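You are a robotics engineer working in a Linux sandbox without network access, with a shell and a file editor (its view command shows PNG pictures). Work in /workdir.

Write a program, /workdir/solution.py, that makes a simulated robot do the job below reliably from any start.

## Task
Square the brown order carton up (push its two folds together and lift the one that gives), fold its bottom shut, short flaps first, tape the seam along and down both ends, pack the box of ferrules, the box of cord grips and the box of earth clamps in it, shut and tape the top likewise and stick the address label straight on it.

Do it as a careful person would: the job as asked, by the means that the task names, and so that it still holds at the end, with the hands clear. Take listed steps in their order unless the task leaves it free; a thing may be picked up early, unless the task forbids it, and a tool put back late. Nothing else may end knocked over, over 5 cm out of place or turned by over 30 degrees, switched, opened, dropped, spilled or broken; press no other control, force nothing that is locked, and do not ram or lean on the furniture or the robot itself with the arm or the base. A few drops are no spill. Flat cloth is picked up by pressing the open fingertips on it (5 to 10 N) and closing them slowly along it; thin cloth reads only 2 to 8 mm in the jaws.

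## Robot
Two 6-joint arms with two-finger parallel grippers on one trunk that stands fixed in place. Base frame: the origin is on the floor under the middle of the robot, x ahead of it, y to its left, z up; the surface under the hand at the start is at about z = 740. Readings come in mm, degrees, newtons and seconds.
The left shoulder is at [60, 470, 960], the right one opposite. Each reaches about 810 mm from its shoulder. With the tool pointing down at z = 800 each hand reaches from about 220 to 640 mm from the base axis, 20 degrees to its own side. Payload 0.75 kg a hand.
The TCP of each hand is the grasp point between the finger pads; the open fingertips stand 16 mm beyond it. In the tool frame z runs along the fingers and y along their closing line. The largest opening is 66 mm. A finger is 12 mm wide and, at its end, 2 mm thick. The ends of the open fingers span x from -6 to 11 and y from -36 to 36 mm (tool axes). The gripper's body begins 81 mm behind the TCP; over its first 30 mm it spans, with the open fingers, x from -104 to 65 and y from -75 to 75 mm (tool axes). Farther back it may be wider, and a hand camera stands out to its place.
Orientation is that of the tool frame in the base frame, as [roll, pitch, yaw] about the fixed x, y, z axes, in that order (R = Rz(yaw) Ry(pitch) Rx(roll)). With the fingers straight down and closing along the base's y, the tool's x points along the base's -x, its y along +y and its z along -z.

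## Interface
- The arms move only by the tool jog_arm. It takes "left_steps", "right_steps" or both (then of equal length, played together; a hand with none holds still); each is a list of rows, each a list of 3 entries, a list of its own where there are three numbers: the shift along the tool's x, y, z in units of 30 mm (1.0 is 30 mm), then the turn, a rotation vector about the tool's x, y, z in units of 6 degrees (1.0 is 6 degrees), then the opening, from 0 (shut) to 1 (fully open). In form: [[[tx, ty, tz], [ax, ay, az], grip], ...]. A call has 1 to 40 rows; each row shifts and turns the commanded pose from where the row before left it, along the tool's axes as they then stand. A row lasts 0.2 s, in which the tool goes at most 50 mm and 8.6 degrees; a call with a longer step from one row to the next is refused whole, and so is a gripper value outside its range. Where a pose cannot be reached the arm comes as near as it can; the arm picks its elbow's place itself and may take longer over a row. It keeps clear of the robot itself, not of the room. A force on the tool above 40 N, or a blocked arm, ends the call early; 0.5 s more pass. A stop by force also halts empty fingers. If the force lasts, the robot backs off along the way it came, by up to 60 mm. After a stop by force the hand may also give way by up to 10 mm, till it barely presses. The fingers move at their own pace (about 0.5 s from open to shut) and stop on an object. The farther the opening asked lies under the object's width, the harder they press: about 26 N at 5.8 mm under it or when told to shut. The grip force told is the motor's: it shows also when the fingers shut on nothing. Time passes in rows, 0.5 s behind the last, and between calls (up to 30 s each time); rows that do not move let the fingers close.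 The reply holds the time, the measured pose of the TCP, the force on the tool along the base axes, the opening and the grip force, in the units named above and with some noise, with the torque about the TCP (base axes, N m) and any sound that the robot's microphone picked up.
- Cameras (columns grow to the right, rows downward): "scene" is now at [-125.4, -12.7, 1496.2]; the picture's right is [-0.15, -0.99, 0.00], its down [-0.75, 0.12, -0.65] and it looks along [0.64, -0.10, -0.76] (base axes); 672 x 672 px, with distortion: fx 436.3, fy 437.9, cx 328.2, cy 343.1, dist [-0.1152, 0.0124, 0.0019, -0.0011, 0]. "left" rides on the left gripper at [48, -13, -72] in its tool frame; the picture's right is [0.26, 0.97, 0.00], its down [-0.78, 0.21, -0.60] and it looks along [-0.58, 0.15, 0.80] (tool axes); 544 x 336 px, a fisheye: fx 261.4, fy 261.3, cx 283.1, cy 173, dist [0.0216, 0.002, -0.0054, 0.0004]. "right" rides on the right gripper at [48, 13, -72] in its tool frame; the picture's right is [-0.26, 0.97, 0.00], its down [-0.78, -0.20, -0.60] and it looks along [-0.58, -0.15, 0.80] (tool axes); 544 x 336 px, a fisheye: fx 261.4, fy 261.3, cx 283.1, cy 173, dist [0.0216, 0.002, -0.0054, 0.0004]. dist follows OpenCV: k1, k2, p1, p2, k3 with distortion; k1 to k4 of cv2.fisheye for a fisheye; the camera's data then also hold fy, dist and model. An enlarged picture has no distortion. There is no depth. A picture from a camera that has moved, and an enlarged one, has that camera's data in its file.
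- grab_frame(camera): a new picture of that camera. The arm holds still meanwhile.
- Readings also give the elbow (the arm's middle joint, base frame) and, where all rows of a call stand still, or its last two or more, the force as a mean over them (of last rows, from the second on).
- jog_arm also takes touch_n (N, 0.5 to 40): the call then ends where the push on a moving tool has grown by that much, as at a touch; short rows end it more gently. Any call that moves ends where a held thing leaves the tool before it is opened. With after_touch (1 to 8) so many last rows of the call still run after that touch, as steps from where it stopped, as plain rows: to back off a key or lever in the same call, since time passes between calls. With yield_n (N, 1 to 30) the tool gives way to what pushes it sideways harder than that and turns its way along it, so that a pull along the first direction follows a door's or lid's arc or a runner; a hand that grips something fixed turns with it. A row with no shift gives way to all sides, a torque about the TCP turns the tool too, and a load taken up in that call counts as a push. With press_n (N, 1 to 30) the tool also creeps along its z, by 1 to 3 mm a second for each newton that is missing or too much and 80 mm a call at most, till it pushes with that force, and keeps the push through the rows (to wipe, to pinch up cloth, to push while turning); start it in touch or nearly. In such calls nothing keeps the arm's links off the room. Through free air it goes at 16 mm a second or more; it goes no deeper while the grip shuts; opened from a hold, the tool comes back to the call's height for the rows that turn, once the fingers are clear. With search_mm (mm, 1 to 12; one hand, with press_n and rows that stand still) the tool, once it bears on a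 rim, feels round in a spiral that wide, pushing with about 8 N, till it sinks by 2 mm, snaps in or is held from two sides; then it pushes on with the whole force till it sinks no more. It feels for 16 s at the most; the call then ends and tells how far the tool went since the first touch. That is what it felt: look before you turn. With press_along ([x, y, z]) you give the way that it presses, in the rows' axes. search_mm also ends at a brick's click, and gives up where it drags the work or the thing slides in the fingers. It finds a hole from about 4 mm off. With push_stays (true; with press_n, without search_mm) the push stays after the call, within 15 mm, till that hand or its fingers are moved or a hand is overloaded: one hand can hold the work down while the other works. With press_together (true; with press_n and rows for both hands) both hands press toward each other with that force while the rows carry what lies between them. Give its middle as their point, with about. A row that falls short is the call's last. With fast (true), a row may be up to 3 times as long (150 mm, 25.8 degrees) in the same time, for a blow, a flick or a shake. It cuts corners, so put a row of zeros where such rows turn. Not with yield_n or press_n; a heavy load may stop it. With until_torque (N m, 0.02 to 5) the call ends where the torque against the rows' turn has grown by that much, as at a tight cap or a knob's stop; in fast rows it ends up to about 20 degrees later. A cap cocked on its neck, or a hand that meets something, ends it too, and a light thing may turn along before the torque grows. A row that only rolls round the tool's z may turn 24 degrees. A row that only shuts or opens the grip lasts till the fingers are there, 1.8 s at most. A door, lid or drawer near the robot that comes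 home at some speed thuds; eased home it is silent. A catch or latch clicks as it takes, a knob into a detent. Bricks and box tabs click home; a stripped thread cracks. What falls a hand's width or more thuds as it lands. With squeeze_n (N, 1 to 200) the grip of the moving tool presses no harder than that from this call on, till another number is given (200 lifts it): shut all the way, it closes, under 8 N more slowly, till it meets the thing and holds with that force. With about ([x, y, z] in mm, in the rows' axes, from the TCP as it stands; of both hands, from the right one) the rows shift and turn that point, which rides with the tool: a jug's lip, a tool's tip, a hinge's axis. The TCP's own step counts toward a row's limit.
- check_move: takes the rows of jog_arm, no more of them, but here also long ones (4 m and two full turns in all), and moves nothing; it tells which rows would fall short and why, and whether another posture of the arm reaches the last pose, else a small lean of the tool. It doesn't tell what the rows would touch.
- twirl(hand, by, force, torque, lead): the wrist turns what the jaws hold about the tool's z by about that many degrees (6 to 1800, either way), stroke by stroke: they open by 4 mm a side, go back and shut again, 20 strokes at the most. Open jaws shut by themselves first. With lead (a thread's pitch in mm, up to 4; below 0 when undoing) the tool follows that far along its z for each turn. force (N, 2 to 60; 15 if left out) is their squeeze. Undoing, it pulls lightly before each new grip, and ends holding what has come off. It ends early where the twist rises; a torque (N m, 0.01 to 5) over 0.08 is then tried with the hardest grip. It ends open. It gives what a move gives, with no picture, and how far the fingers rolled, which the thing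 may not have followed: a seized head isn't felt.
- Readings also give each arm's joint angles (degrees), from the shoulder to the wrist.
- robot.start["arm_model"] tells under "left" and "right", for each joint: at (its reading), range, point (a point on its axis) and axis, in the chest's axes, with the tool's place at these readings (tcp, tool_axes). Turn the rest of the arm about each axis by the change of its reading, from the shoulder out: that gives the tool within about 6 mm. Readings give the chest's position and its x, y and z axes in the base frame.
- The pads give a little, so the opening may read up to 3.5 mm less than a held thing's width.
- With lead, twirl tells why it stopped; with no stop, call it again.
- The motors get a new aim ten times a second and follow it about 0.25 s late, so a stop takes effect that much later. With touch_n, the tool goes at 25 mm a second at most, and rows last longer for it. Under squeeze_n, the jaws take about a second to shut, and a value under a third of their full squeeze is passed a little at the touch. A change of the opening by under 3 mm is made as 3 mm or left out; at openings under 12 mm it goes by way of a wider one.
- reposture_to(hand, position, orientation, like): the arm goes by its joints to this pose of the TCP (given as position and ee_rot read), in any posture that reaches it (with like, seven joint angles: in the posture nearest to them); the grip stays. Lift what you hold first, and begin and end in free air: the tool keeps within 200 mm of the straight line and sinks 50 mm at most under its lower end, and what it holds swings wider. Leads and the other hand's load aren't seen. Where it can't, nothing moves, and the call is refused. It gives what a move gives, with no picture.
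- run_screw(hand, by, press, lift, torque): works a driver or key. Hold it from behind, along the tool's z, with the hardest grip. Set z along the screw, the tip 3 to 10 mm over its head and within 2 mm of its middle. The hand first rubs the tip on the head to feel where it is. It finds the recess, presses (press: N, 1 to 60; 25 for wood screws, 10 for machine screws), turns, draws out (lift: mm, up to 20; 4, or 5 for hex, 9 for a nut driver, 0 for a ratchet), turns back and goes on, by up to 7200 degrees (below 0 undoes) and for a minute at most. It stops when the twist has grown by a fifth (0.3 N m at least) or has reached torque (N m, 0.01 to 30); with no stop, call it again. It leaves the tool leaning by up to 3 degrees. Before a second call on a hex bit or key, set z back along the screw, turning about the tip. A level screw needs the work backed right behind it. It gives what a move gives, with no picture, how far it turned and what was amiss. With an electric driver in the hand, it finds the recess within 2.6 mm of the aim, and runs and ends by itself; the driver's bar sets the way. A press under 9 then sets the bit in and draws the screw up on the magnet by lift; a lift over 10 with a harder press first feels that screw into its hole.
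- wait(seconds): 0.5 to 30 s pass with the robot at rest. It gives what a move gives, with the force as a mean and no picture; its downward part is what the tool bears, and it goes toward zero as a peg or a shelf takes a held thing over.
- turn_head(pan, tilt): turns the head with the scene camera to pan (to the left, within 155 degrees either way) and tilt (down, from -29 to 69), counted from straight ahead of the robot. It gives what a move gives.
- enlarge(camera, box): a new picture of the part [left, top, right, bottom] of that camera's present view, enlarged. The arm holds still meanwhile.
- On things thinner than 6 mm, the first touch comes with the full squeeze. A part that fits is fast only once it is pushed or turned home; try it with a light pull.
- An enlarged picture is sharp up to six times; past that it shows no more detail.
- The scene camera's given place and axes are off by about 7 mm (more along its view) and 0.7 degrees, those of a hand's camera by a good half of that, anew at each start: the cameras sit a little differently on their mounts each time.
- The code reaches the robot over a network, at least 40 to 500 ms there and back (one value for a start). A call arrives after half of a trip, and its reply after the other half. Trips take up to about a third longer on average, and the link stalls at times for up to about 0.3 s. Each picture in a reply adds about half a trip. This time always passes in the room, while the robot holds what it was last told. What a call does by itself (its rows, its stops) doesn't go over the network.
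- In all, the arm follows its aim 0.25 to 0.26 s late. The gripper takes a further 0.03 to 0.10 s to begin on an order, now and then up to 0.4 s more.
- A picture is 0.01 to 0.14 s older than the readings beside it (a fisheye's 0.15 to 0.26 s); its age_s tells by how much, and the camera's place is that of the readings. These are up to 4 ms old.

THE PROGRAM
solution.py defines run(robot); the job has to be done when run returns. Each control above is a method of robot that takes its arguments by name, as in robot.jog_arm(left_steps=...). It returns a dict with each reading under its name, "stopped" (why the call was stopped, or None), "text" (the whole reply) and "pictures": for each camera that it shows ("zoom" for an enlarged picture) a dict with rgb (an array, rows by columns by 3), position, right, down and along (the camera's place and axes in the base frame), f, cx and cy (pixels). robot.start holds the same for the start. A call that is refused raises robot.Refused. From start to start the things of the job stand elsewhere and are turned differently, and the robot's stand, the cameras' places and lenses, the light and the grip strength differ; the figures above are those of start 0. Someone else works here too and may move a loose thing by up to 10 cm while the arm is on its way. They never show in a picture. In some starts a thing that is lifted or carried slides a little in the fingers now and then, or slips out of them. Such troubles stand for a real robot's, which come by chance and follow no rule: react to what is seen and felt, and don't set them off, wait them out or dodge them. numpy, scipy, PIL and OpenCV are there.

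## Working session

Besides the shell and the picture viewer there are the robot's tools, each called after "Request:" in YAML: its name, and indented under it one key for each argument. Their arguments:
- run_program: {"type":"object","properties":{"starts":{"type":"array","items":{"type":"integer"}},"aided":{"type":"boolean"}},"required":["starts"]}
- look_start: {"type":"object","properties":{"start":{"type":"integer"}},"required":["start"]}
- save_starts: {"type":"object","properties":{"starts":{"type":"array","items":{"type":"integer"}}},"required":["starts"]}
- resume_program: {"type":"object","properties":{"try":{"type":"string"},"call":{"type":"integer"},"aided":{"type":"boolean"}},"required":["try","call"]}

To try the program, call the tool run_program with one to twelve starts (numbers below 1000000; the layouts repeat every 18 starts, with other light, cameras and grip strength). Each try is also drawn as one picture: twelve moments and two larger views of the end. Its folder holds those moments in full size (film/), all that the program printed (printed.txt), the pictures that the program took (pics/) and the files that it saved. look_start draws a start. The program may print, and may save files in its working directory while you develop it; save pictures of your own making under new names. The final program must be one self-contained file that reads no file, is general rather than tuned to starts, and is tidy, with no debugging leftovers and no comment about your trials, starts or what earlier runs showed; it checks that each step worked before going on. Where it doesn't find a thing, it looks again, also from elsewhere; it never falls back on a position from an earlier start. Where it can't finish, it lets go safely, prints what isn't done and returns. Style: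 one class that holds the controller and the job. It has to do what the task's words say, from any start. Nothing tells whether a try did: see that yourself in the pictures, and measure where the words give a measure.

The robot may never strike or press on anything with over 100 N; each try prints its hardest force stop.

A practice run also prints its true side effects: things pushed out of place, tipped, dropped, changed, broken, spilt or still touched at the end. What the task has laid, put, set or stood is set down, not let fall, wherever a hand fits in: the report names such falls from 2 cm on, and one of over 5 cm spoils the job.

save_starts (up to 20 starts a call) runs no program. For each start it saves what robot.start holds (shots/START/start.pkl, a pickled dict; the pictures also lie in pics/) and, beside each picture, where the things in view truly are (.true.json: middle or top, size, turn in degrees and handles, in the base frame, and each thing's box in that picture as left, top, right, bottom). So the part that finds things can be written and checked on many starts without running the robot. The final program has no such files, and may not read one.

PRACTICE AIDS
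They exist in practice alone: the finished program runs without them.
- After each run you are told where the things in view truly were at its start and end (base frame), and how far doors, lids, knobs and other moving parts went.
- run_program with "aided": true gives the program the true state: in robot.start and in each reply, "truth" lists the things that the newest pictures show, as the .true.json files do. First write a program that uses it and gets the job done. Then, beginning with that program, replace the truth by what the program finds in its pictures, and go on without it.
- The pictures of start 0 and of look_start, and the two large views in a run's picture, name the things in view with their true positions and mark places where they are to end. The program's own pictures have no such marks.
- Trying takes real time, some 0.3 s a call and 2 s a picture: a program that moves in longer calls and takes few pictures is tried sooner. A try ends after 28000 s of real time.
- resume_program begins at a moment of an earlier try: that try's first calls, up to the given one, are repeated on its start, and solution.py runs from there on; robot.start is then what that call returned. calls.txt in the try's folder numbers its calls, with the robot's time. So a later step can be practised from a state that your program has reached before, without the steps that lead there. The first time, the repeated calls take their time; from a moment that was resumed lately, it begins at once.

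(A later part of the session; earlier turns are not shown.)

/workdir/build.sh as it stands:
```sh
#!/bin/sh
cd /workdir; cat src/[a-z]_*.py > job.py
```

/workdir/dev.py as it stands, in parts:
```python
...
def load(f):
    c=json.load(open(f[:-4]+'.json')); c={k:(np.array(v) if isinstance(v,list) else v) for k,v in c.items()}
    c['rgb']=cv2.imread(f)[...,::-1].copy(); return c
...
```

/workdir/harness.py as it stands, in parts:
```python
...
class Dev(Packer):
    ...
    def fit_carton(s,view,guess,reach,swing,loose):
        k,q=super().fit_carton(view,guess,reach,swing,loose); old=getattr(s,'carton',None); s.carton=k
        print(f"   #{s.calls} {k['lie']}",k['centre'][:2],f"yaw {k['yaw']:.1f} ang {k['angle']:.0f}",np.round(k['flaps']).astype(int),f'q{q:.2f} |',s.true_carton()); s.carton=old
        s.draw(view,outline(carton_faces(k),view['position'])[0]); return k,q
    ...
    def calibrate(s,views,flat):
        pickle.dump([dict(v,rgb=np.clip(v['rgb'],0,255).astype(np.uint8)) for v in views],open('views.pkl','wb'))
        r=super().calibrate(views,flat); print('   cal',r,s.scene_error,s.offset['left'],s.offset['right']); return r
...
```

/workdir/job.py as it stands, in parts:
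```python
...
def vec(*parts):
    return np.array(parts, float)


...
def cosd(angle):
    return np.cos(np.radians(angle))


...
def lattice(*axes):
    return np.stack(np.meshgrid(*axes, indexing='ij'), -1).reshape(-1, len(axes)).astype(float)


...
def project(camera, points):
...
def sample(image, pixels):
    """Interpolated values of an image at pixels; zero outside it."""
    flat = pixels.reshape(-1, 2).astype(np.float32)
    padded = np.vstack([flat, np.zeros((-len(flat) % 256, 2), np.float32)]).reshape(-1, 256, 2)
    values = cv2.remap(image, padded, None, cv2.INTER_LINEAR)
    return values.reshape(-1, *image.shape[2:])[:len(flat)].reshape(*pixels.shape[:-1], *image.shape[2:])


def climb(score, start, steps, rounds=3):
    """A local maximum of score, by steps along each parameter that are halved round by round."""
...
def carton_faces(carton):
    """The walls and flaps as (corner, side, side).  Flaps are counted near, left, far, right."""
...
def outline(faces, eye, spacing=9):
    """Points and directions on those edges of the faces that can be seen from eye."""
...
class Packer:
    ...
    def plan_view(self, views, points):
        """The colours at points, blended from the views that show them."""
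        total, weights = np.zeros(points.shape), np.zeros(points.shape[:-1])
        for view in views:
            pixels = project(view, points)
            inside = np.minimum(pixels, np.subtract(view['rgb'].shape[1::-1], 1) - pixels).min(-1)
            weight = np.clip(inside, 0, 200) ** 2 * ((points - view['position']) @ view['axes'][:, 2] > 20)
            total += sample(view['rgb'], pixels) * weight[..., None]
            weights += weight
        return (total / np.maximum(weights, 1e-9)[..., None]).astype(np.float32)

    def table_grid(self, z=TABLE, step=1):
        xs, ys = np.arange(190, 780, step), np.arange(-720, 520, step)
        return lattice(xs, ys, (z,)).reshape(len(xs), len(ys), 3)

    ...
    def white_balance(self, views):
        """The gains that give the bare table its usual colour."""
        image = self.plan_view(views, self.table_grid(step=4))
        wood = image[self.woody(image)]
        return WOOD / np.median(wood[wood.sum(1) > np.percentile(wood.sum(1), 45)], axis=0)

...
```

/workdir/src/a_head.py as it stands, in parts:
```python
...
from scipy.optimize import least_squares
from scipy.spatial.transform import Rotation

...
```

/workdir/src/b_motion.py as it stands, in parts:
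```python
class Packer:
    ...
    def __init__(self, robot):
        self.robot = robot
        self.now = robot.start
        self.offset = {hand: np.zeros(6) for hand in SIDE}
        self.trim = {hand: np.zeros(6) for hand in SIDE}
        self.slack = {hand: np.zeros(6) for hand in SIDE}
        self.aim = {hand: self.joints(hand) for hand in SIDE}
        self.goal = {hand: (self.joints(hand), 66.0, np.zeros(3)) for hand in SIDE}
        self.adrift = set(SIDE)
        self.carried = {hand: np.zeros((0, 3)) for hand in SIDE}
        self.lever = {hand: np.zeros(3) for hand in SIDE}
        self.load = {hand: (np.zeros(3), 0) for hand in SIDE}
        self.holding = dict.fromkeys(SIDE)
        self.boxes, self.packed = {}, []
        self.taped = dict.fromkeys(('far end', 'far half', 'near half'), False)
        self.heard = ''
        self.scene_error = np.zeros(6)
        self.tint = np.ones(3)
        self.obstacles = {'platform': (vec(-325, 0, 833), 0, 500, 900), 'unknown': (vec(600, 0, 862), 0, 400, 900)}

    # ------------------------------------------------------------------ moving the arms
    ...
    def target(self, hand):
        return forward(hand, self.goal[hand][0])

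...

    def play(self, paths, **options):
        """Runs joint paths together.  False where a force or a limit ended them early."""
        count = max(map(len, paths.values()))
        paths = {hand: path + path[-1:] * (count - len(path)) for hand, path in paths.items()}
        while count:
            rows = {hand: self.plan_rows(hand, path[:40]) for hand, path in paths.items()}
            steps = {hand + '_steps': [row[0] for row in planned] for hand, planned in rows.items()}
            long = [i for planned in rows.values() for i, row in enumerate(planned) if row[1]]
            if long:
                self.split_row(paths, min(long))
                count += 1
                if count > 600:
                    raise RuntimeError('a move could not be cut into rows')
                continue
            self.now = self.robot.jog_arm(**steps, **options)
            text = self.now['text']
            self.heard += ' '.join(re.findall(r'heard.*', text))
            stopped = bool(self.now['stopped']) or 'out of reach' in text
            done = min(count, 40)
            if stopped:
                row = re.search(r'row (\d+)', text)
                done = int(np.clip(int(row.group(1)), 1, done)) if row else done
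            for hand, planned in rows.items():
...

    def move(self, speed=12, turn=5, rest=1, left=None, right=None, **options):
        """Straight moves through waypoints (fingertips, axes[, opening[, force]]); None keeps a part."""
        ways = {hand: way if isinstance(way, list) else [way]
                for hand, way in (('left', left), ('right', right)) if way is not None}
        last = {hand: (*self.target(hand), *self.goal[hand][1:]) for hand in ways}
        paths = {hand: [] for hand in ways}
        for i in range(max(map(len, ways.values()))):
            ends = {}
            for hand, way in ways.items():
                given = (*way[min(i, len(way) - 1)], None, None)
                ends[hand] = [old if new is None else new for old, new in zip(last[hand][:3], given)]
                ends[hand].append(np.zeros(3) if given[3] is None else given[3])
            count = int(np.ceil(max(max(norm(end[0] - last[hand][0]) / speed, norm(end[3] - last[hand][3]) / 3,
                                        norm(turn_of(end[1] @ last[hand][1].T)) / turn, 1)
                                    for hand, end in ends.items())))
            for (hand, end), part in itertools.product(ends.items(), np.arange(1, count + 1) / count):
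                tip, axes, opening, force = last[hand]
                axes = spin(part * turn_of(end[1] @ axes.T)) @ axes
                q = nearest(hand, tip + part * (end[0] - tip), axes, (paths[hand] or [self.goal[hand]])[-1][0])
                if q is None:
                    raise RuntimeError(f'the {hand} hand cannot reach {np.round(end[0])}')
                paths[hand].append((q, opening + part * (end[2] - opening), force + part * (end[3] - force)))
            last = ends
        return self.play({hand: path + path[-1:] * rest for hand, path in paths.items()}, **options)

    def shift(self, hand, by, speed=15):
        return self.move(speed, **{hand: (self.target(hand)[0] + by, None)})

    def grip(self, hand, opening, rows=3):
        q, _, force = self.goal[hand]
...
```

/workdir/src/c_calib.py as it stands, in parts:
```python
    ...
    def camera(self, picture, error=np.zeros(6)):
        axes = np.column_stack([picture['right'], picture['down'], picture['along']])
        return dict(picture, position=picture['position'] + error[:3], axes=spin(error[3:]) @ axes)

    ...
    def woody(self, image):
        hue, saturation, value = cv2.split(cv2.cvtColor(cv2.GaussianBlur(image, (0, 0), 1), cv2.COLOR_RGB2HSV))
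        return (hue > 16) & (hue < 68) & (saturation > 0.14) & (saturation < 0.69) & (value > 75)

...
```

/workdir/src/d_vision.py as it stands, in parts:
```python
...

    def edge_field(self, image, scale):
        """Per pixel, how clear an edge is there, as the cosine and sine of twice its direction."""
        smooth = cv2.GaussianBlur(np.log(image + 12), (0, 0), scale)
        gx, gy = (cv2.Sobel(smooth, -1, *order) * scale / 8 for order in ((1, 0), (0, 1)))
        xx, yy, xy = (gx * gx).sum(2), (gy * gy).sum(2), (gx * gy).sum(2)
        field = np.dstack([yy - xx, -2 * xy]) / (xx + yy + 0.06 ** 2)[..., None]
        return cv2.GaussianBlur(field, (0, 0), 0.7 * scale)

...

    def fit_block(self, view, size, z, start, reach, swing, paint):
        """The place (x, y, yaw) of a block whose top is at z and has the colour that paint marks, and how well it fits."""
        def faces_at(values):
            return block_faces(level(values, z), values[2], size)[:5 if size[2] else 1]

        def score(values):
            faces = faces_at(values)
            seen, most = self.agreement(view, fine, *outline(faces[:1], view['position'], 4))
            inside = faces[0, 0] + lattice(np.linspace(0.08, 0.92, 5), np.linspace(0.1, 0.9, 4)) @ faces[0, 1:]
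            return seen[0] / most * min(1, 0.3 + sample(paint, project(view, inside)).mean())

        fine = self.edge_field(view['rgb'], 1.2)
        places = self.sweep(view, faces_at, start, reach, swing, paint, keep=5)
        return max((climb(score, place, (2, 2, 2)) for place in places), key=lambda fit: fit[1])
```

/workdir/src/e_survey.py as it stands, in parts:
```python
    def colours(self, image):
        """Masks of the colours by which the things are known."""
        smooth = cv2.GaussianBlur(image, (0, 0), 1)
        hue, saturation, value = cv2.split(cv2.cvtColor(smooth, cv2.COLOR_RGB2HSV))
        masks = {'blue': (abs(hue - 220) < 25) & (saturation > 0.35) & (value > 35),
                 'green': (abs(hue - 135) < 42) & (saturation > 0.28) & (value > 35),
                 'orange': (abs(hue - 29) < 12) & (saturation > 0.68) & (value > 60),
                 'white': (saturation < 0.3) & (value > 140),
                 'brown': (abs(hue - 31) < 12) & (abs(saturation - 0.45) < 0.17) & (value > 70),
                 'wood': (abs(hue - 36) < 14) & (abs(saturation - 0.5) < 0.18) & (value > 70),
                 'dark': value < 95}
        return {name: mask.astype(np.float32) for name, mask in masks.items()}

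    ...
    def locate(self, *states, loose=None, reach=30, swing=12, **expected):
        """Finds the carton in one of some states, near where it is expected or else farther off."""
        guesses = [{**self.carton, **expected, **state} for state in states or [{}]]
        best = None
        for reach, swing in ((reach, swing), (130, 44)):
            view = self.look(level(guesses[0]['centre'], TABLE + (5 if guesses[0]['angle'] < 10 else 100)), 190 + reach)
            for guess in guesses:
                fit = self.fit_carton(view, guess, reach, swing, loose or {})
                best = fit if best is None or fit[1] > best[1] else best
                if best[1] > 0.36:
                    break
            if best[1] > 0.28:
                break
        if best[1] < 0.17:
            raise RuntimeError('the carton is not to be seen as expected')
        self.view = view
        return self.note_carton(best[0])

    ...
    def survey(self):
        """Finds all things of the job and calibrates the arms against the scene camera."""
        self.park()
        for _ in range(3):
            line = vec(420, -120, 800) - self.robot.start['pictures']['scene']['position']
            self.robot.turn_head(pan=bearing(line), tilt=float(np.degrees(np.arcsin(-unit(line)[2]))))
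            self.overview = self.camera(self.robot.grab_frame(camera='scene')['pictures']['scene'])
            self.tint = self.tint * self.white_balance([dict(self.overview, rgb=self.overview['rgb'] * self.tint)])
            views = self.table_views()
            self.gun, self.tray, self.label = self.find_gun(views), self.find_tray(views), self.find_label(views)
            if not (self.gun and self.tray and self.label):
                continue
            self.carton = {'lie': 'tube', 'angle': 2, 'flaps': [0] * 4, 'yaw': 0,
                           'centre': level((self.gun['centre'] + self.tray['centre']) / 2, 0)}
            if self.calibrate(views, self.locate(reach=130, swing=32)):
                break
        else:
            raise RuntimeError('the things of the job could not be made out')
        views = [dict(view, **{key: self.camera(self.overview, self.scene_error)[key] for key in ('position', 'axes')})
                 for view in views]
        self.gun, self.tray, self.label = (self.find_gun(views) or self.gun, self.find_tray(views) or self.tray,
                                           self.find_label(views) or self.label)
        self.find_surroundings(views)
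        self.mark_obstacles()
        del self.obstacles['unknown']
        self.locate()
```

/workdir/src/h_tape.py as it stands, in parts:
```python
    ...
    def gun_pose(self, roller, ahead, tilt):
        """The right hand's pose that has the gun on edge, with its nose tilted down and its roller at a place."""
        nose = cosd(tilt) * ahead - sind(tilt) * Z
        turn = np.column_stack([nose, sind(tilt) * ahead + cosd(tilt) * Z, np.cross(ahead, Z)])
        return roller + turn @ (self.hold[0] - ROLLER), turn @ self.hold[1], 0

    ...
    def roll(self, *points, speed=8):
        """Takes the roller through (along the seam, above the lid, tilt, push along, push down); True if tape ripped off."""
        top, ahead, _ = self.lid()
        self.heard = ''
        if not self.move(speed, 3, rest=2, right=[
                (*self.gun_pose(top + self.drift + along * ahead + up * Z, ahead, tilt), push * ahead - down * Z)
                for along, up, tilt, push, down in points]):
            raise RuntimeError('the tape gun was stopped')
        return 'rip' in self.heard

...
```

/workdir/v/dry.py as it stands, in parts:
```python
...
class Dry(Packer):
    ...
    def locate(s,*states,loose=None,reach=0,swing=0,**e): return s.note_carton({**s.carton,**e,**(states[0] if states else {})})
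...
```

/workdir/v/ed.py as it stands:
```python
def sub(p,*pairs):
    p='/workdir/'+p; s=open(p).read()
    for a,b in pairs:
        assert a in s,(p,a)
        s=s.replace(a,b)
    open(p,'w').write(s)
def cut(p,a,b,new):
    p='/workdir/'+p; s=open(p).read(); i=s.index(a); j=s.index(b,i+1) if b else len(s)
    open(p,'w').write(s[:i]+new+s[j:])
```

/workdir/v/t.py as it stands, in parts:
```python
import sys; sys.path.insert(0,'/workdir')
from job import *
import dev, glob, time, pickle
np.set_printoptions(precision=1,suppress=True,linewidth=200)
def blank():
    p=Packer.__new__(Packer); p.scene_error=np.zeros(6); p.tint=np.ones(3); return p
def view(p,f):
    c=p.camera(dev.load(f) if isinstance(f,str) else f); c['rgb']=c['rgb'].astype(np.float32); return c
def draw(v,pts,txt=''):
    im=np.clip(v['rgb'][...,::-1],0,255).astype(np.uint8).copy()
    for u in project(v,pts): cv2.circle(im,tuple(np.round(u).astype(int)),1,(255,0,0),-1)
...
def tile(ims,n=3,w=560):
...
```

View /workdir/v/m.png

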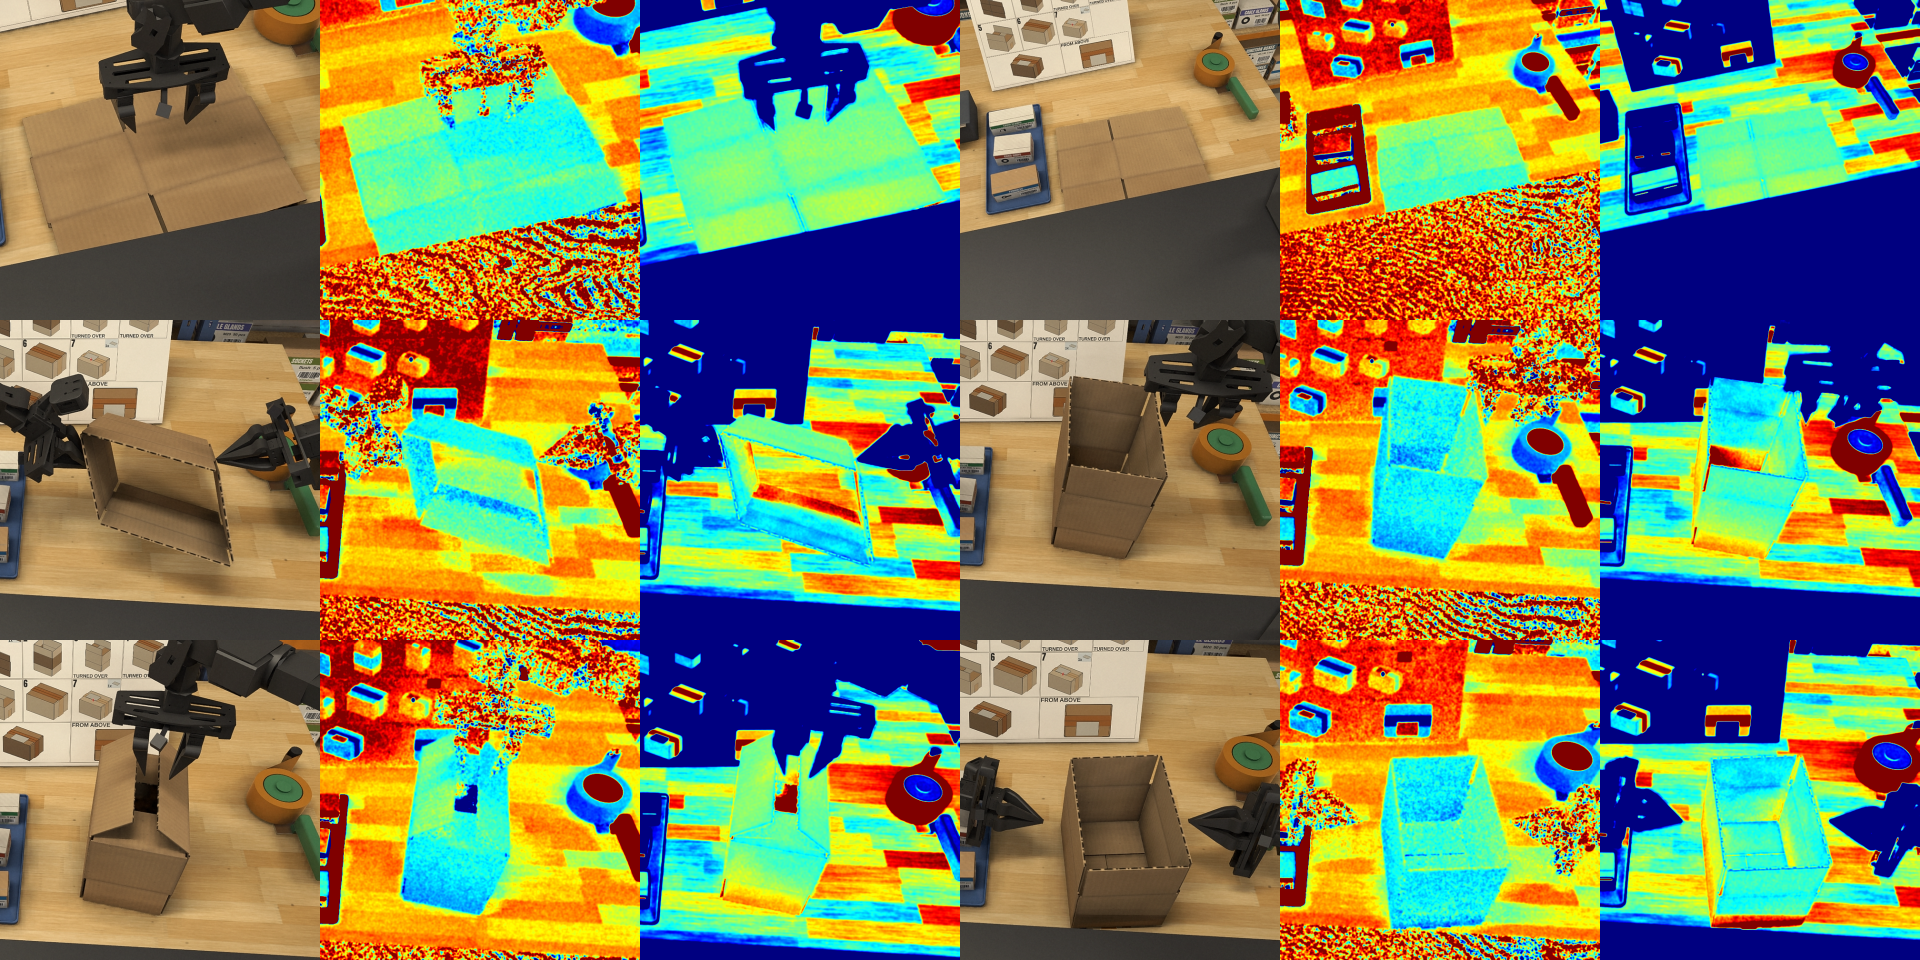

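```bash
cd /workdir && cat > v/col.py <<'E'
from t import *
ims=[]
LAY=pickle.load(open('/workdir/v/layouts.pkl','rb'))
for n in range(18):
    p=blank(); v=view(p,f'/workdir/shots/{n}/pics/000_scene.png')
    tint=p.white_balance([v]); v['rgb']=(v['rgb']*tint).astype(np.float32)
    im=p.plan_view([v],p.table_grid(step=2))[::-1,::-1].copy()
    sm=cv2.GaussianBlur(im,(0,0),1.5)
    h,s,val=cv2.split(cv2.cvtColor(sm,cv2.COLOR_RGB2HSV))
    o=cv2.applyColorMap(np.clip((h-27)*255/13,0,255).astype(np.uint8),cv2.COLORMAP_JET); o[s<.3]=90
    ims.append(o)
cv2.imwrite('/workdir/v/m.png',np.vstack([np.hstack(ims[i:i+3]) for i in range(0,18,3)]))
E
cd v && python3 col.py
```

```text
(no output)
```

View /workdir/v/m.png

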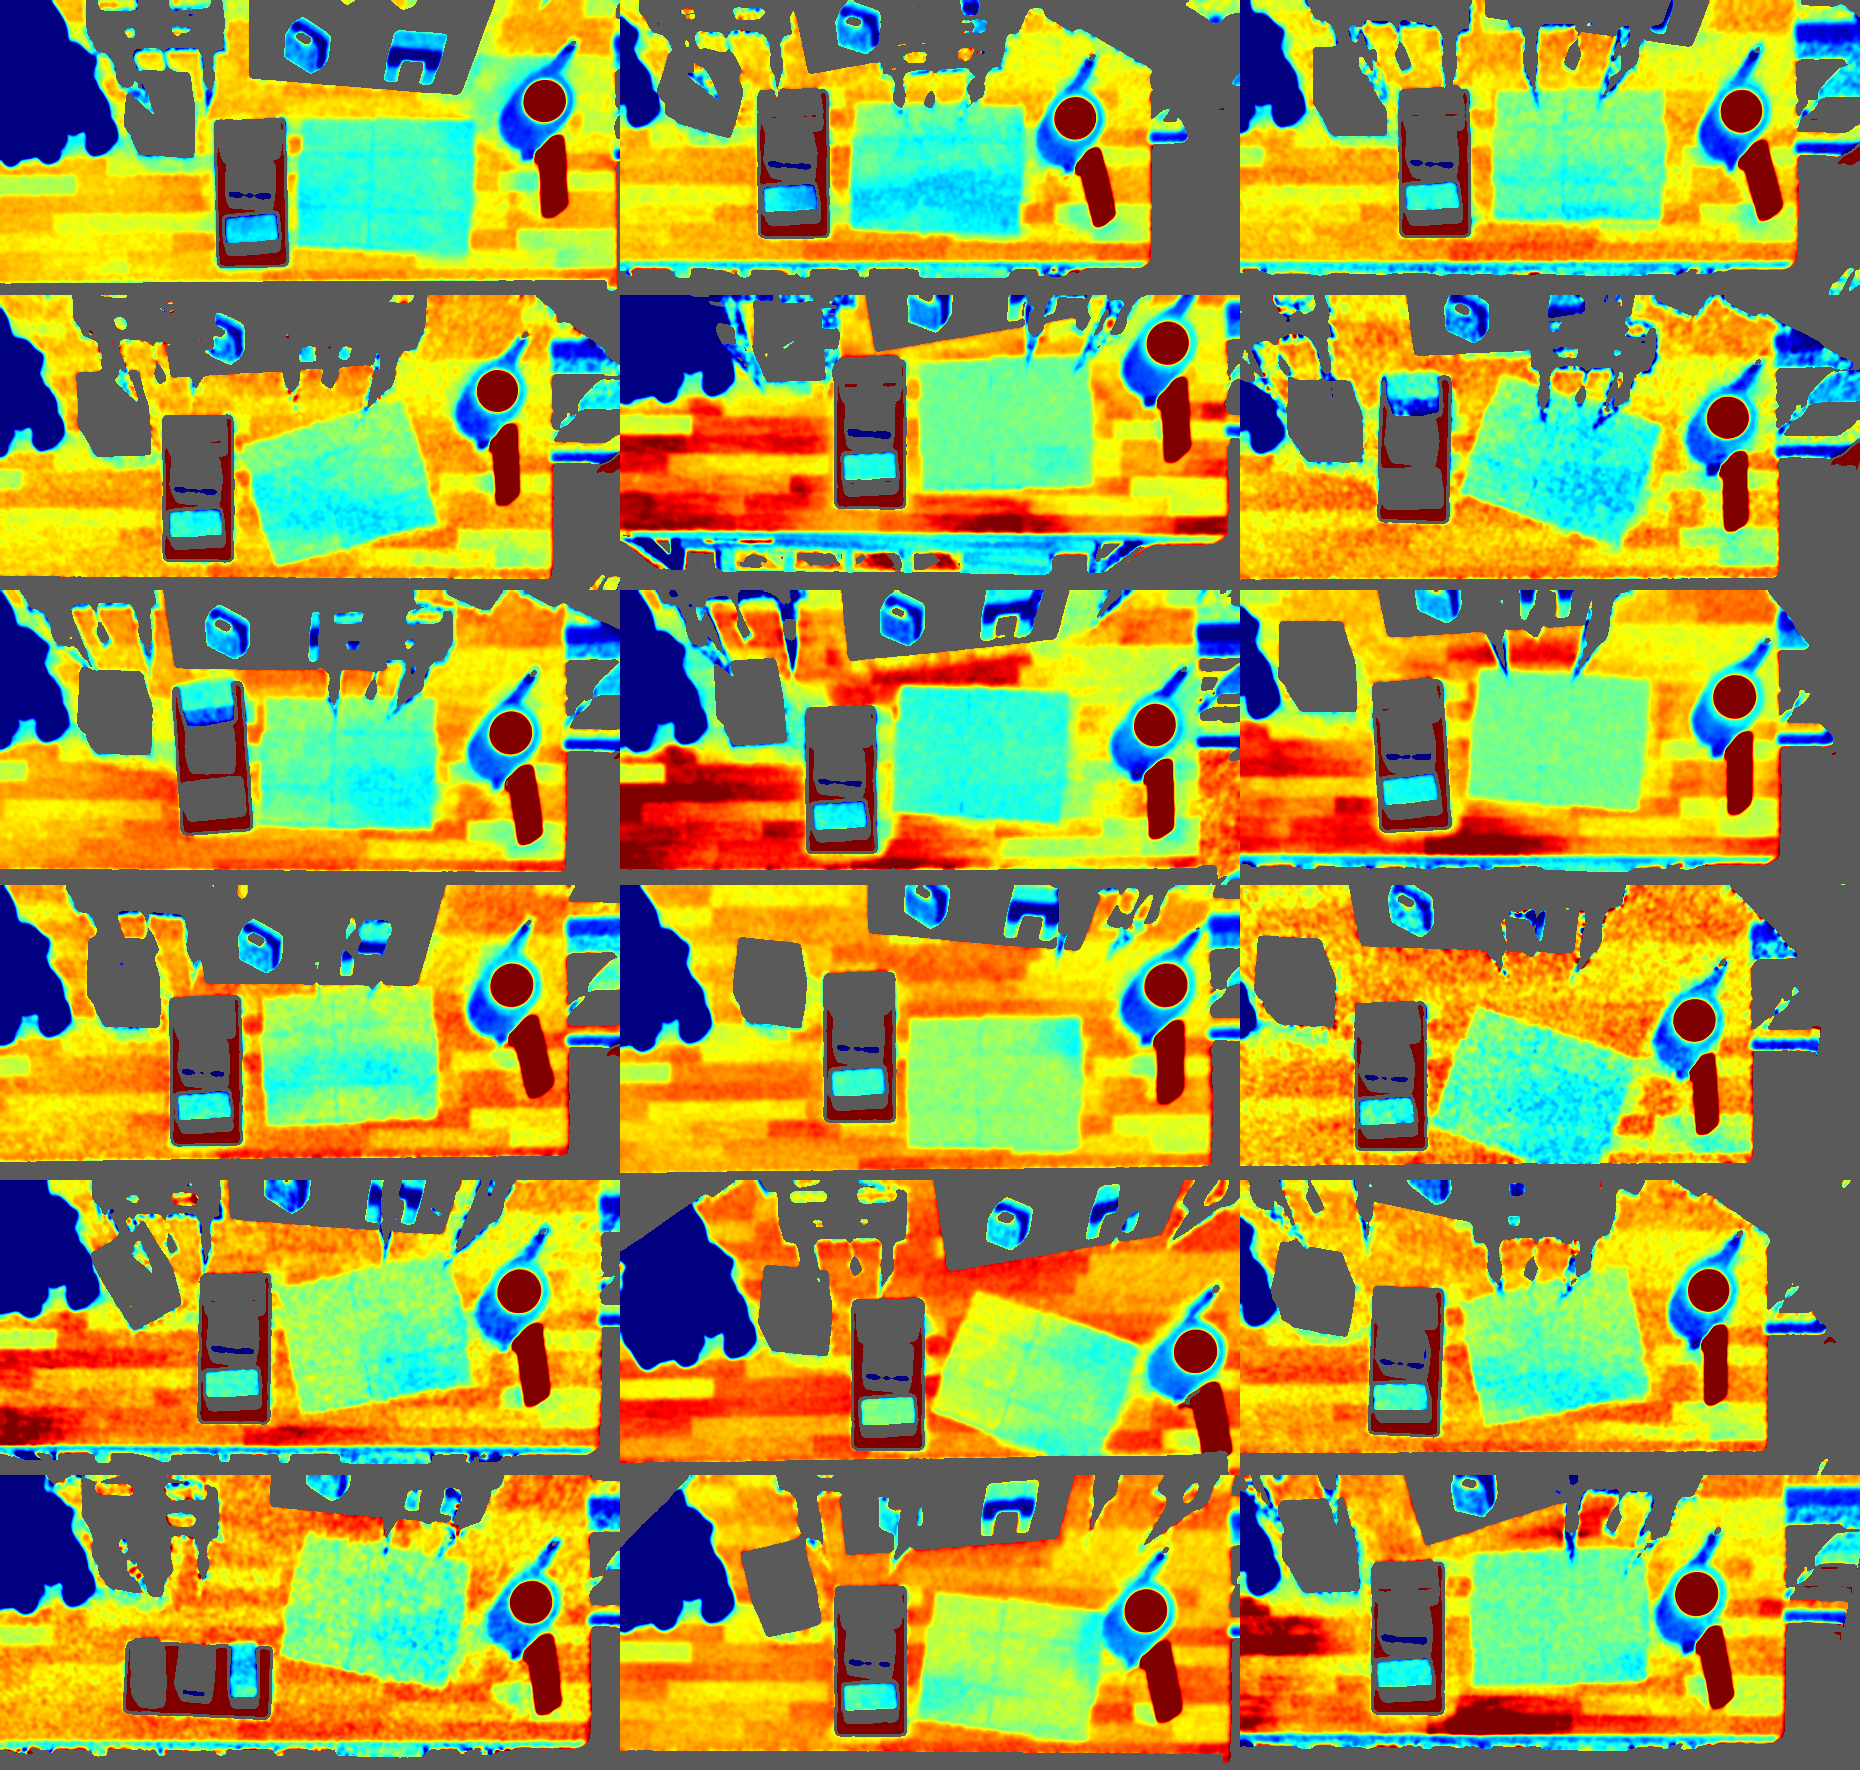

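```bash
cd /workdir && python3 - <<'E'
import sys; sys.path.insert(0,'v')
from ed import *
cut('src/d_vision.py','    def edge_field','    def fit_block','''    def hsv(self, image, blur):
        return cv2.split(cv2.cvtColor(cv2.GaussianBlur(image, (0, 0), blur), cv2.COLOR_RGB2HSV))

    def card_map(self, image):
        """1 on card and tape, -1 on other things, 0 where a hand or the platform is in the way; and where none is."""
        hue, saturation, value = self.hsv(image, 1.5)
        card = np.where((hue < 20) | (saturation < 0.3), -1, np.clip((self.card_hue + 1.3 - hue) / 0.8, -1, 1))
        black = cv2.morphologyEx(np.uint8((saturation < 0.27) & (value < 115)), cv2.MORPH_OPEN, np.ones((5, 5)))
        clear = np.float32(1 - cv2.dilate(black, np.ones((11, 11))))
        return np.float32(card * clear), clear

    def edge_field(self, image, scale, card=0, clear=1):
        """Per pixel, how clear an edge is there, as the cosine and sine of twice its direction, and if it is in view."""
        blank = np.zeros(image.shape[:2], np.float32)
        smooth = cv2.GaussianBlur(np.dstack([np.log(image + 12), blank + 0.1 * card]), (0, 0), scale)
        gx, gy = (cv2.Sobel(smooth, -1, *order) * scale / 8 for order in ((1, 0), (0, 1)))
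        xx, yy, xy = (gx * gx).sum(2), (gy * gy).sum(2), (gx * gy).sum(2)
        field = np.dstack([yy - xx, -2 * xy]) * (clear / (xx + yy + 0.06 ** 2))[..., None]
        return cv2.GaussianBlur(np.dstack([field, blank + clear]), (0, 0), 0.7 * scale)

    def agreement(self, view, field, points, directions, shifts=np.zeros((1, 3))):
        """How much of some edges the picture shows and how much it could show, for each of some shifts."""
        along = project(view, points + directions) - project(view, points)
        twice = (along[:, 0] + 1j * along[:, 1]) ** 2
        twice /= np.sqrt(abs(twice)) + 1e-9
        seen = sample(field, project(view, points + shifts[:, None]))
        return seen[..., 0] @ twice.real + seen[..., 1] @ twice.imag, (0.15 + 0.85 * seen[..., 2]) @ abs(twice) + 1e-9

    def sweep(self, view, field, faces_at, paint, start, reach, swing, keep=3):
        """The likeliest places (x, y, yaw) of a shape, within reach and swing of start."""
        span = np.arange(-reach, reach + 1, 5)
        shifts = lattice(span, span, (0,))
        found = []
        for yaw in start[2] + np.arange(-swing, swing + 1, 4):
            faces, painted = faces_at(vec(start[0], start[1], yaw))
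            seen, most = self.agreement(view, field, *outline(faces, view['position'], 14), shifts)
            inside = (painted[:, :1] + lattice((0.1, 0.5, 0.9), (0.15, 0.85)) @ painted[:, 1:]).reshape(-1, 3)
            scores = seen / most + 0.5 * sample(paint, project(view, inside + shifts[:, None])).mean(1)
            found.append((scores.max(), vec(*(start[:2] + shifts[scores.argmax(), :2]), yaw)))
        return [place for _, place in sorted(found, key=lambda item: -item[0])[:keep]]

    def silhouette(self, view, faces):
        shape = np.zeros(view['rgb'].shape[:2], np.uint8)
        for corners in project(view, faces[:, :1] + vec((0, 0), (1, 0), (1, 1), (0, 1)) @ faces[:, 1:]):
            cv2.fillConvexPoly(shape, np.int32(16 * corners), 1, cv2.LINE_8, 4)
        return shape

    def fit_carton(self, view, guess, reach, swing, loose):
        """The carton that fits a view best, and how well.  loose maps flaps to the range of their folds."""
        def shaped(values):
            rest = values[3:] if len(values) > 3 else (guess['angle'], *guess['flaps'])
            return dict(guess, centre=vec(values[0], values[1], 0), yaw=values[2], angle=rest[0], flaps=list(rest[1:]))

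        def measure(values, field):
            seen, most = self.agreement(view, field, *outline(carton_faces(shaped(values)), view['position']))
            return seen[0], most[0]

        def score(values, field):
            seen, most = measure(values, field)
            return seen - 0.2 * most - 0.02 * (values[3] - guess['angle']) ** 2

        card, clear = self.card_map(view['rgb'])
        wide, coarse, fine = (self.edge_field(view['rgb'], scale, card, clear) for scale in (2.5, 2, 1))
        steps = vec(3, 3, 1.5, 2 * (guess['angle'] > 10), *[4 * (i in loose) for i in range(4)])
        fits = []
        for place in self.sweep(view, wide, lambda v: [carton_faces(shaped(v))] * 2, card,
                                vec(*guess['centre'][:2], guess['yaw']), reach, swing):
            values = climb(lambda v: score(v, coarse), np.r_[place, guess['angle'], guess['flaps']],
                           steps * (np.arange(8) < 4), 2)[0]
            for i, (low, high) in loose.items():
                trials = [np.where(np.arange(8) == 4 + i, fold, values) for fold in np.arange(low, high + 1, 2.5)]
                values = max(trials, key=lambda v: score(v, fine))
            fits.append((score(values, fine), values))
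        values = climb(lambda v: score(v, fine), max(fits, key=lambda fit: fit[0])[1], steps / 2)[0]
        seen, most = measure(values, fine)
        shape = self.silhouette(view, carton_faces(shaped(values)))
        ring = cv2.dilate(shape, np.ones((31, 31))) > cv2.dilate(shape, np.ones((5, 5)))
        fill = (card[shape > 0].sum() / (clear[shape > 0].sum() + 1) - card[ring].sum() / (clear[ring].sum() + 1)) / 2
        self.parts = (seen / most, fill)
        return shaped(values), seen / most * np.clip(fill / 0.7, 0, 1)

''')
sub('src/d_vision.py',("return seen[0] / most * min(","return seen[0] / most[0] * min("),
("        places = self.sweep(view, faces_at, start, reach, swing, paint, keep=5)","""        places = self.sweep(view, self.edge_field(view['rgb'], 2.5), lambda v: (faces_at(v), faces_at(v)[:1]), paint,
                            start, reach, swing, keep=5)"""))
sub('src/b_motion.py',("        self.tint = np.ones(3)\n","        self.tint = np.ones(3)\n        self.card_hue = 33.2\n"))
sub('src/c_calib.py',("cv2.split(cv2.cvtColor(cv2.GaussianBlur(image, (0, 0), 1), cv2.COLOR_RGB2HSV))","self.hsv(image, 1)"))
sub('src/e_survey.py',("""        smooth = cv2.GaussianBlur(image, (0, 0), 1)
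        hue, saturation, value = cv2.split(cv2.cvtColor(smooth, cv2.COLOR_RGB2HSV))
""","        hue, saturation, value = self.hsv(image, 1)\n"))
sub('v/t.py',("p.tint=np.ones(3);","p.tint=np.ones(3); p.card_hue=32.8;"))
E
./build.sh; cat > v/f1.py <<'E'
from t import *
ck=pickle.load(open('/workdir/ck/128.8_300_469_302.pkl','rb'))
p=blank(); p.scene_error=ck['scene_error']
def V(f):
    v=p.camera(dev.load(f'/workdir/runs/{f}_zoom.png'),p.scene_error); v['rgb']=(v['rgb']*ck['tint']).astype(np.float32); return v
ims=[]
K=lambda lie,x,y,a=2,fl=(0,0,0,0),yaw=0: dict(lie=lie,centre=vec(x,y,0),angle=a,flaps=list(fl),yaw=yaw)
def T(f,k,r=30,s=12,loose={}):
    v=V(f); t=time.time(); o,q=p.fit_carton(v,k,r,s,loose); print(f,o['lie'],o['centre'][:2],round(o['yaw'],1),o['angle'],o['flaps'],f'q{q:.2f}',np.round(np.array(p.parts)*100),f'{time.time()-t:.1f}s')
    ims.append(draw(v,outline(carton_faces(o),v['position'])[0],f'{q:.2f}'))
if __name__=='__main__':
  for f in ('082','092','093','097','098'): T('081_start3/pics/'+f,K('tube',330,-172) if f!='082' else K('tube',400,-166,yaw=10),*( (130,44) if f in('093','098') else ()))
  for a in (87,65,40,2): T('081_start3/pics/151',K('tube',325,-172+70*(1-cosd(a)),a))
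  for a in (87,65,40,2): T('081_start3/pics/152',K('tube',325,-172+70*(1-cosd(a)),a),130,44)
  T('044_start3/pics/101',K('legs',395,-160,86),130,44); T('044_start3/pics/101',K('tube',395,-160,86),130,44)
  T('055_start3/pics/228',K('legs',395,-160,86,(90,50,90,50)),50,12,{1:(-10,110),3:(-10,110)})
  T('074_start3/pics/368',K('upright',327,-160,90)); T('074_start3/pics/368',K('side',327,-160,90),130,44)
  tile(ims,6,320)
E
cd v; python3 f1.py
```

```text
081_start3/pics/082 tube [ 400.  -166.5] 14.7 2.0 [np.float64(0.0), np.float64(0.0), np.float64(0.0), np.float64(0.0)] q0.39 [39. 93.] 0.4s
081_start3/pics/092 tube [ 327.8 -175.1] 4.9 2.0 [np.float64(0.0), np.float64(0.0), np.float64(0.0), np.float64(0.0)] q0.19 [19. 89.] 0.3s
081_start3/pics/093 tube [ 327.8 -174.6] 5.1 2.0 [np.float64(0.0), np.float64(0.0), np.float64(0.0), np.float64(0.0)] q0.23 [23. 91.] 1.1s
081_start3/pics/097 tube [ 327.2 -175.4] 5.0 2.0 [np.float64(0.0), np.float64(0.0), np.float64(0.0), np.float64(0.0)] q0.21 [21. 87.] 0.2s
081_start3/pics/098 tube [ 326.6 -172.8] 4.0 2.0 [np.float64(0.0), np.float64(0.0), np.float64(0.0), np.float64(0.0)] q0.22 [22. 86.] 0.9s
081_start3/pics/151 tube [312.1 -72.7] 13.9 85.5 [np.float64(0.0), np.float64(0.0), np.float64(0.0), np.float64(0.0)] q0.07 [13. 38.] 0.3s
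081_start3/pics/151 tube [ 292.  -142.3] 1.0 67.25 [np.float64(0.0), np.float64(0.0), np.float64(0.0), np.float64(0.0)] q0.04 [ 6. 48.] 0.3s
081_start3/pics/151 tube [ 321.5 -135.2] -1.1 40.0 [np.float64(0.0), np.float64(0.0), np.float64(0.0), np.float64(0.0)] q0.07 [ 7. 66.] 0.3s
081_start3/pics/151 tube [ 319.2 -151.2] -1.3 2.0 [np.float64(0.0), np.float64(0.0), np.float64(0.0), np.float64(0.0)] q0.21 [21. 84.] 0.3s
081_start3/pics/152 tube [210.8 -61.5] -0.2 85.5 [np.float64(0.0), np.float64(0.0), np.float64(0.0), np.float64(0.0)] q0.22 [29. 54.] 1.0s
081_start3/pics/152 tube [ 230.  -139.6] -1.6 65.75 [np.float64(0.0), np.float64(0.0), np.float64(0.0), np.float64(0.0)] q0.05 [ 6. 56.] 1.0s
081_start3/pics/152 tube [ 250.  -131.1] -0.3 43.0 [np.float64(0.0), np.float64(0.0), np.float64(0.0), np.float64(0.0)] q0.09 [ 9. 78.] 1.0s
081_start3/pics/152 tube [ 319.8 -150.8] -1.2 2.0 [np.float64(0.0), np.float64(0.0), np.float64(0.0), np.float64(0.0)] q0.27 [27. 85.] 0.9s
044_start3/pics/101 legs [ 383.5 -157.4] -3.8 86.0 [np.float64(0.0), np.float64(0.0), np.float64(0.0), np.float64(0.0)] q0.42 [42. 79.] 1.9s
044_start3/pics/101 tube [ 474.6 -201.5] -4.8 86.25 [np.float64(0.0), np.float64(0.0), np.float64(0.0), np.float64(0.0)] q0.10 [15. 47.] 1.4s
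055_start3/pics/228 legs [ 386.1 -141.6] -7.3 87.25 [np.float64(90.0), np.float64(52.0), np.float64(90.0), np.float64(51.0)] q0.57 [57. 74.] 0.8s
074_start3/pics/368 upright [ 319.  -154.5] 2.8 93.25 [np.float64(0.0), np.float64(0.0), np.float64(0.0), np.float64(0.0)] q0.32 [32. 82.] 0.5s
074_start3/pics/368 side [ 345.1 -152.5] 4.4 90.5 [np.float64(0.0), np.float64(0.0), np.float64(0.0), np.float64(0.0)] q0.17 [17. 78.] 1.4s
```

View /workdir/v/m.png

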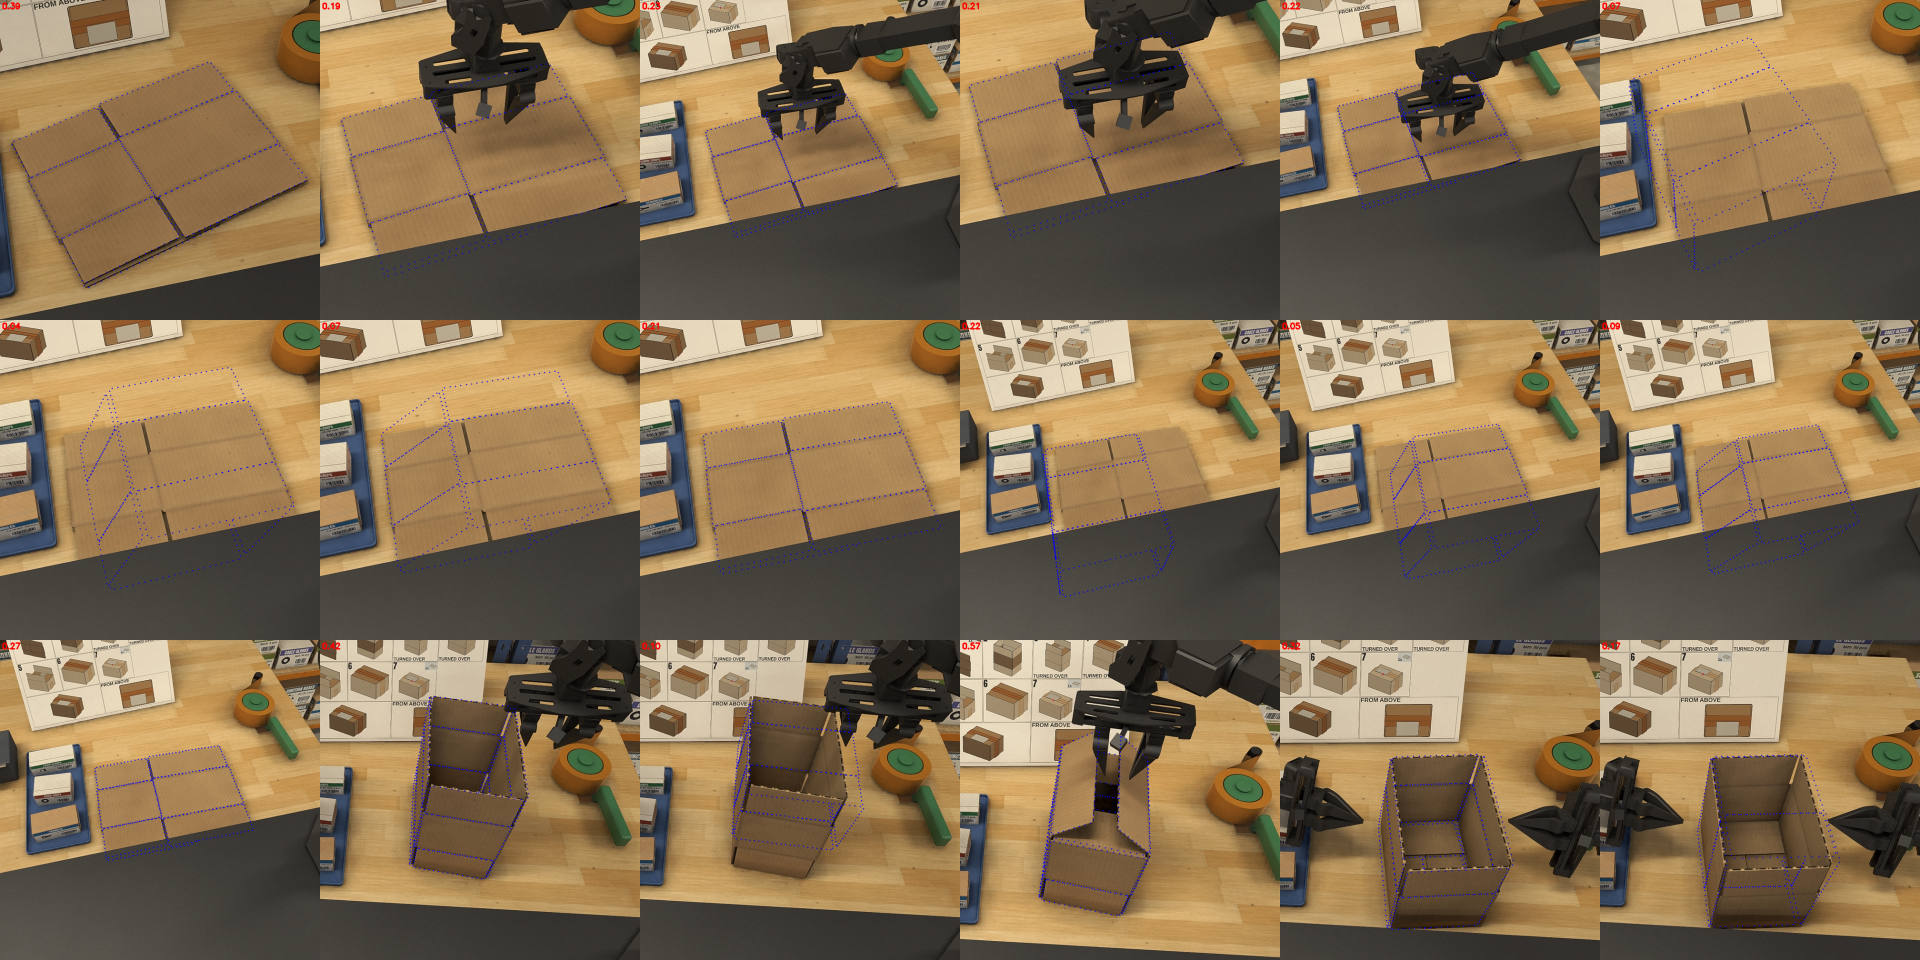

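```bash
cd /workdir && python3 - <<'E'
import sys; sys.path.insert(0,'v')
from ed import *
cut('src/d_vision.py','        along = project(view, points + directions)','    def sweep','''        pixels = project(view, points)
        along = project(view, points + directions) - pixels
        twice = (along[:, 0] + 1j * along[:, 1]) ** 2
        twice /= np.sqrt(abs(twice)) + 1e-9
        twice /= np.maximum(1, np.exp(-cdist(pixels, pixels, 'sqeuclidean') / 100) @ abs(twice) / 2)
        seen = sample(field, project(view, points + shifts[:, None]))
        return seen[..., 0] @ twice.real + seen[..., 1] @ twice.imag, (0.15 + 0.85 * seen[..., 2]) @ abs(twice) + 1e-9

''')
sub('src/a_head.py',("from scipy.spatial.transform","from scipy.spatial.distance import cdist\nfrom scipy.spatial.transform"))
sub('src/d_vision.py',("np.clip(fill / 0.7, 0, 1)","np.clip((fill - 0.3) / 0.45, 0, 1)"))
sub('v/f1.py',("o['flaps'],","np.round(o['flaps']),"))
E
./build.sh; cd v; python3 f1.py
```

```text
081_start3/pics/082 tube [ 400.  -166.4] 14.6 2.0 [0. 0. 0. 0.] q0.45 [45. 93.] 0.5s
081_start3/pics/092 tube [ 327.8 -175.1] 4.9 2.0 [0. 0. 0. 0.] q0.22 [22. 89.] 0.4s
081_start3/pics/093 tube [ 328.  -174.6] 5.0 2.0 [0. 0. 0. 0.] q0.25 [25. 91.] 1.0s
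081_start3/pics/097 tube [ 327.4 -175.1] 5.1 2.0 [0. 0. 0. 0.] q0.23 [23. 87.] 0.4s
081_start3/pics/098 tube [ 330.  -173.9] 5.6 2.0 [0. 0. 0. 0.] q0.26 [26. 87.] 1.0s
081_start3/pics/151 tube [299.9 -74.3] 8.4 85.0 [0. 0. 0. 0.] q0.02 [ 9. 40.] 0.5s
081_start3/pics/151 tube [ 291.6 -143.1] 1.0 67.75 [0. 0. 0. 0.] q0.03 [ 7. 47.] 0.4s
081_start3/pics/151 tube [ 294.4 -134. ] -0.1 41.0 [0. 0. 0. 0.] q0.08 [ 8. 75.] 0.5s
081_start3/pics/151 tube [ 317.4 -151.2] -1.5 2.0 [0. 0. 0. 0.] q0.23 [23. 85.] 0.4s
081_start3/pics/152 tube [210.  -84.7] -0.4 88.0 [0. 0. 0. 0.] q0.11 [14. 65.] 1.2s
081_start3/pics/152 tube [ 221.5 -141.6] 0.4 64.75 [0. 0. 0. 0.] q0.05 [ 8. 57.] 1.3s
081_start3/pics/152 tube [ 250.8 -132.6] -0.1 41.0 [0. 0. 0. 0.] q0.13 [13. 78.] 1.6s
081_start3/pics/152 tube [ 319.2 -149.7] -1.1 2.0 [0. 0. 0. 0.] q0.28 [28. 84.] 1.4s
044_start3/pics/101 legs [ 383.5 -157.4] -3.9 86.0 [0. 0. 0. 0.] q0.47 [47. 79.] 2.3s
044_start3/pics/101 tube [ 475.  -201.5] -4.6 86.25 [0. 0. 0. 0.] q0.05 [12. 47.] 2.0s
055_start3/pics/228 legs [ 386.1 -141.6] -7.2 87.25 [90. 52. 90. 51.] q0.57 [58. 74.] 1.4s
074_start3/pics/368 upright [ 319.2 -154.6] 2.6 93.5 [0. 0. 0. 0.] q0.34 [34. 82.] 0.6s
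074_start3/pics/368 side [ 345.5 -150. ] 0.9 92.0 [0. 0. 0. 0.] q0.18 [18. 78.] 1.6s
```

```bash
cd /workdir && python3 - <<'E'
import sys; sys.path.insert(0,'v')
from ed import *
cut('src/e_survey.py','            for guess in guesses:\n','        self.view = view','''            for guess in guesses:
                fit = self.fit_carton(view, guess, reach, swing, loose or {})
                best = fit if best is None or fit[1] > best[1] else best
                if best[1] > 0.3:
                    break
            if best[1] > 0.2:
                break
        if best[1] < 0.15:
            raise RuntimeError('the carton is not to be seen as expected')
''')
sub('src/e_survey.py',("""            if self.calibrate(views, self.locate(reach=130, swing=32)):
""","""            flat = self.locate(reach=130, swing=32)
            self.card_hue = float(np.median(self.hsv(self.view['rgb'], 1.5)[0][self.silhouette(self.view, carton_faces(flat)) > 0]))
            if self.calibrate(views, flat):
"""))
sub('src/b_motion.py',("        return self.play({hand: path + path[-1:] * rest for hand, path in paths.items()}, **options)",
"        if not self.play({hand: path + path[-1:] * rest for hand, path in paths.items()}):\n            raise RuntimeError('a hand was stopped')"),
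("left=None, right=None, **options):","left=None, right=None):"),("def play(self, paths, **options):","def play(self, paths):"),("jog_arm(**steps, **options)","jog_arm(**steps)"),
("""    def shift(self, hand, by, speed=15):
        return self.move(speed, **{hand: (self.target(hand)[0] + by, None)})

""",""))
sub('src/h_tape.py',("""        if not self.move(speed, 3, rest=2, right=[
                (*self.gun_pose(top + self.drift + along * ahead + up * Z, ahead, tilt), push * ahead - down * Z)
                for along, up, tilt, push, down in points]):
            raise RuntimeError('the tape gun was stopped')
""","""        self.move(speed, 3, rest=2, right=[
            (*self.gun_pose(top + self.drift + along * ahead + up * Z, ahead, tilt), push * ahead - down * Z)
            for along, up, tilt, push, down in points])
"""))
sub('harness.py',("f'q{q:.2f} |'","f'q{q:.2f} f{s.parts[1]:.2f} |'"))
E
grep -n "shift(" src/*; ./build.sh; rm ck/260*; cat solution.py; python3 v/dry.py 3
```

```text
import sys; sys.path.insert(0,'/workdir')
from harness import *
def run(robot):
    Dev(robot).go(tries=2)
(-55, 1)
3 703s/2 1:l:tray=-3 4:r:jump=25 5:l:tray=3 6:by=l 7:by=l 8:by=l 9:r:jump=20 10:r:jump=25
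```

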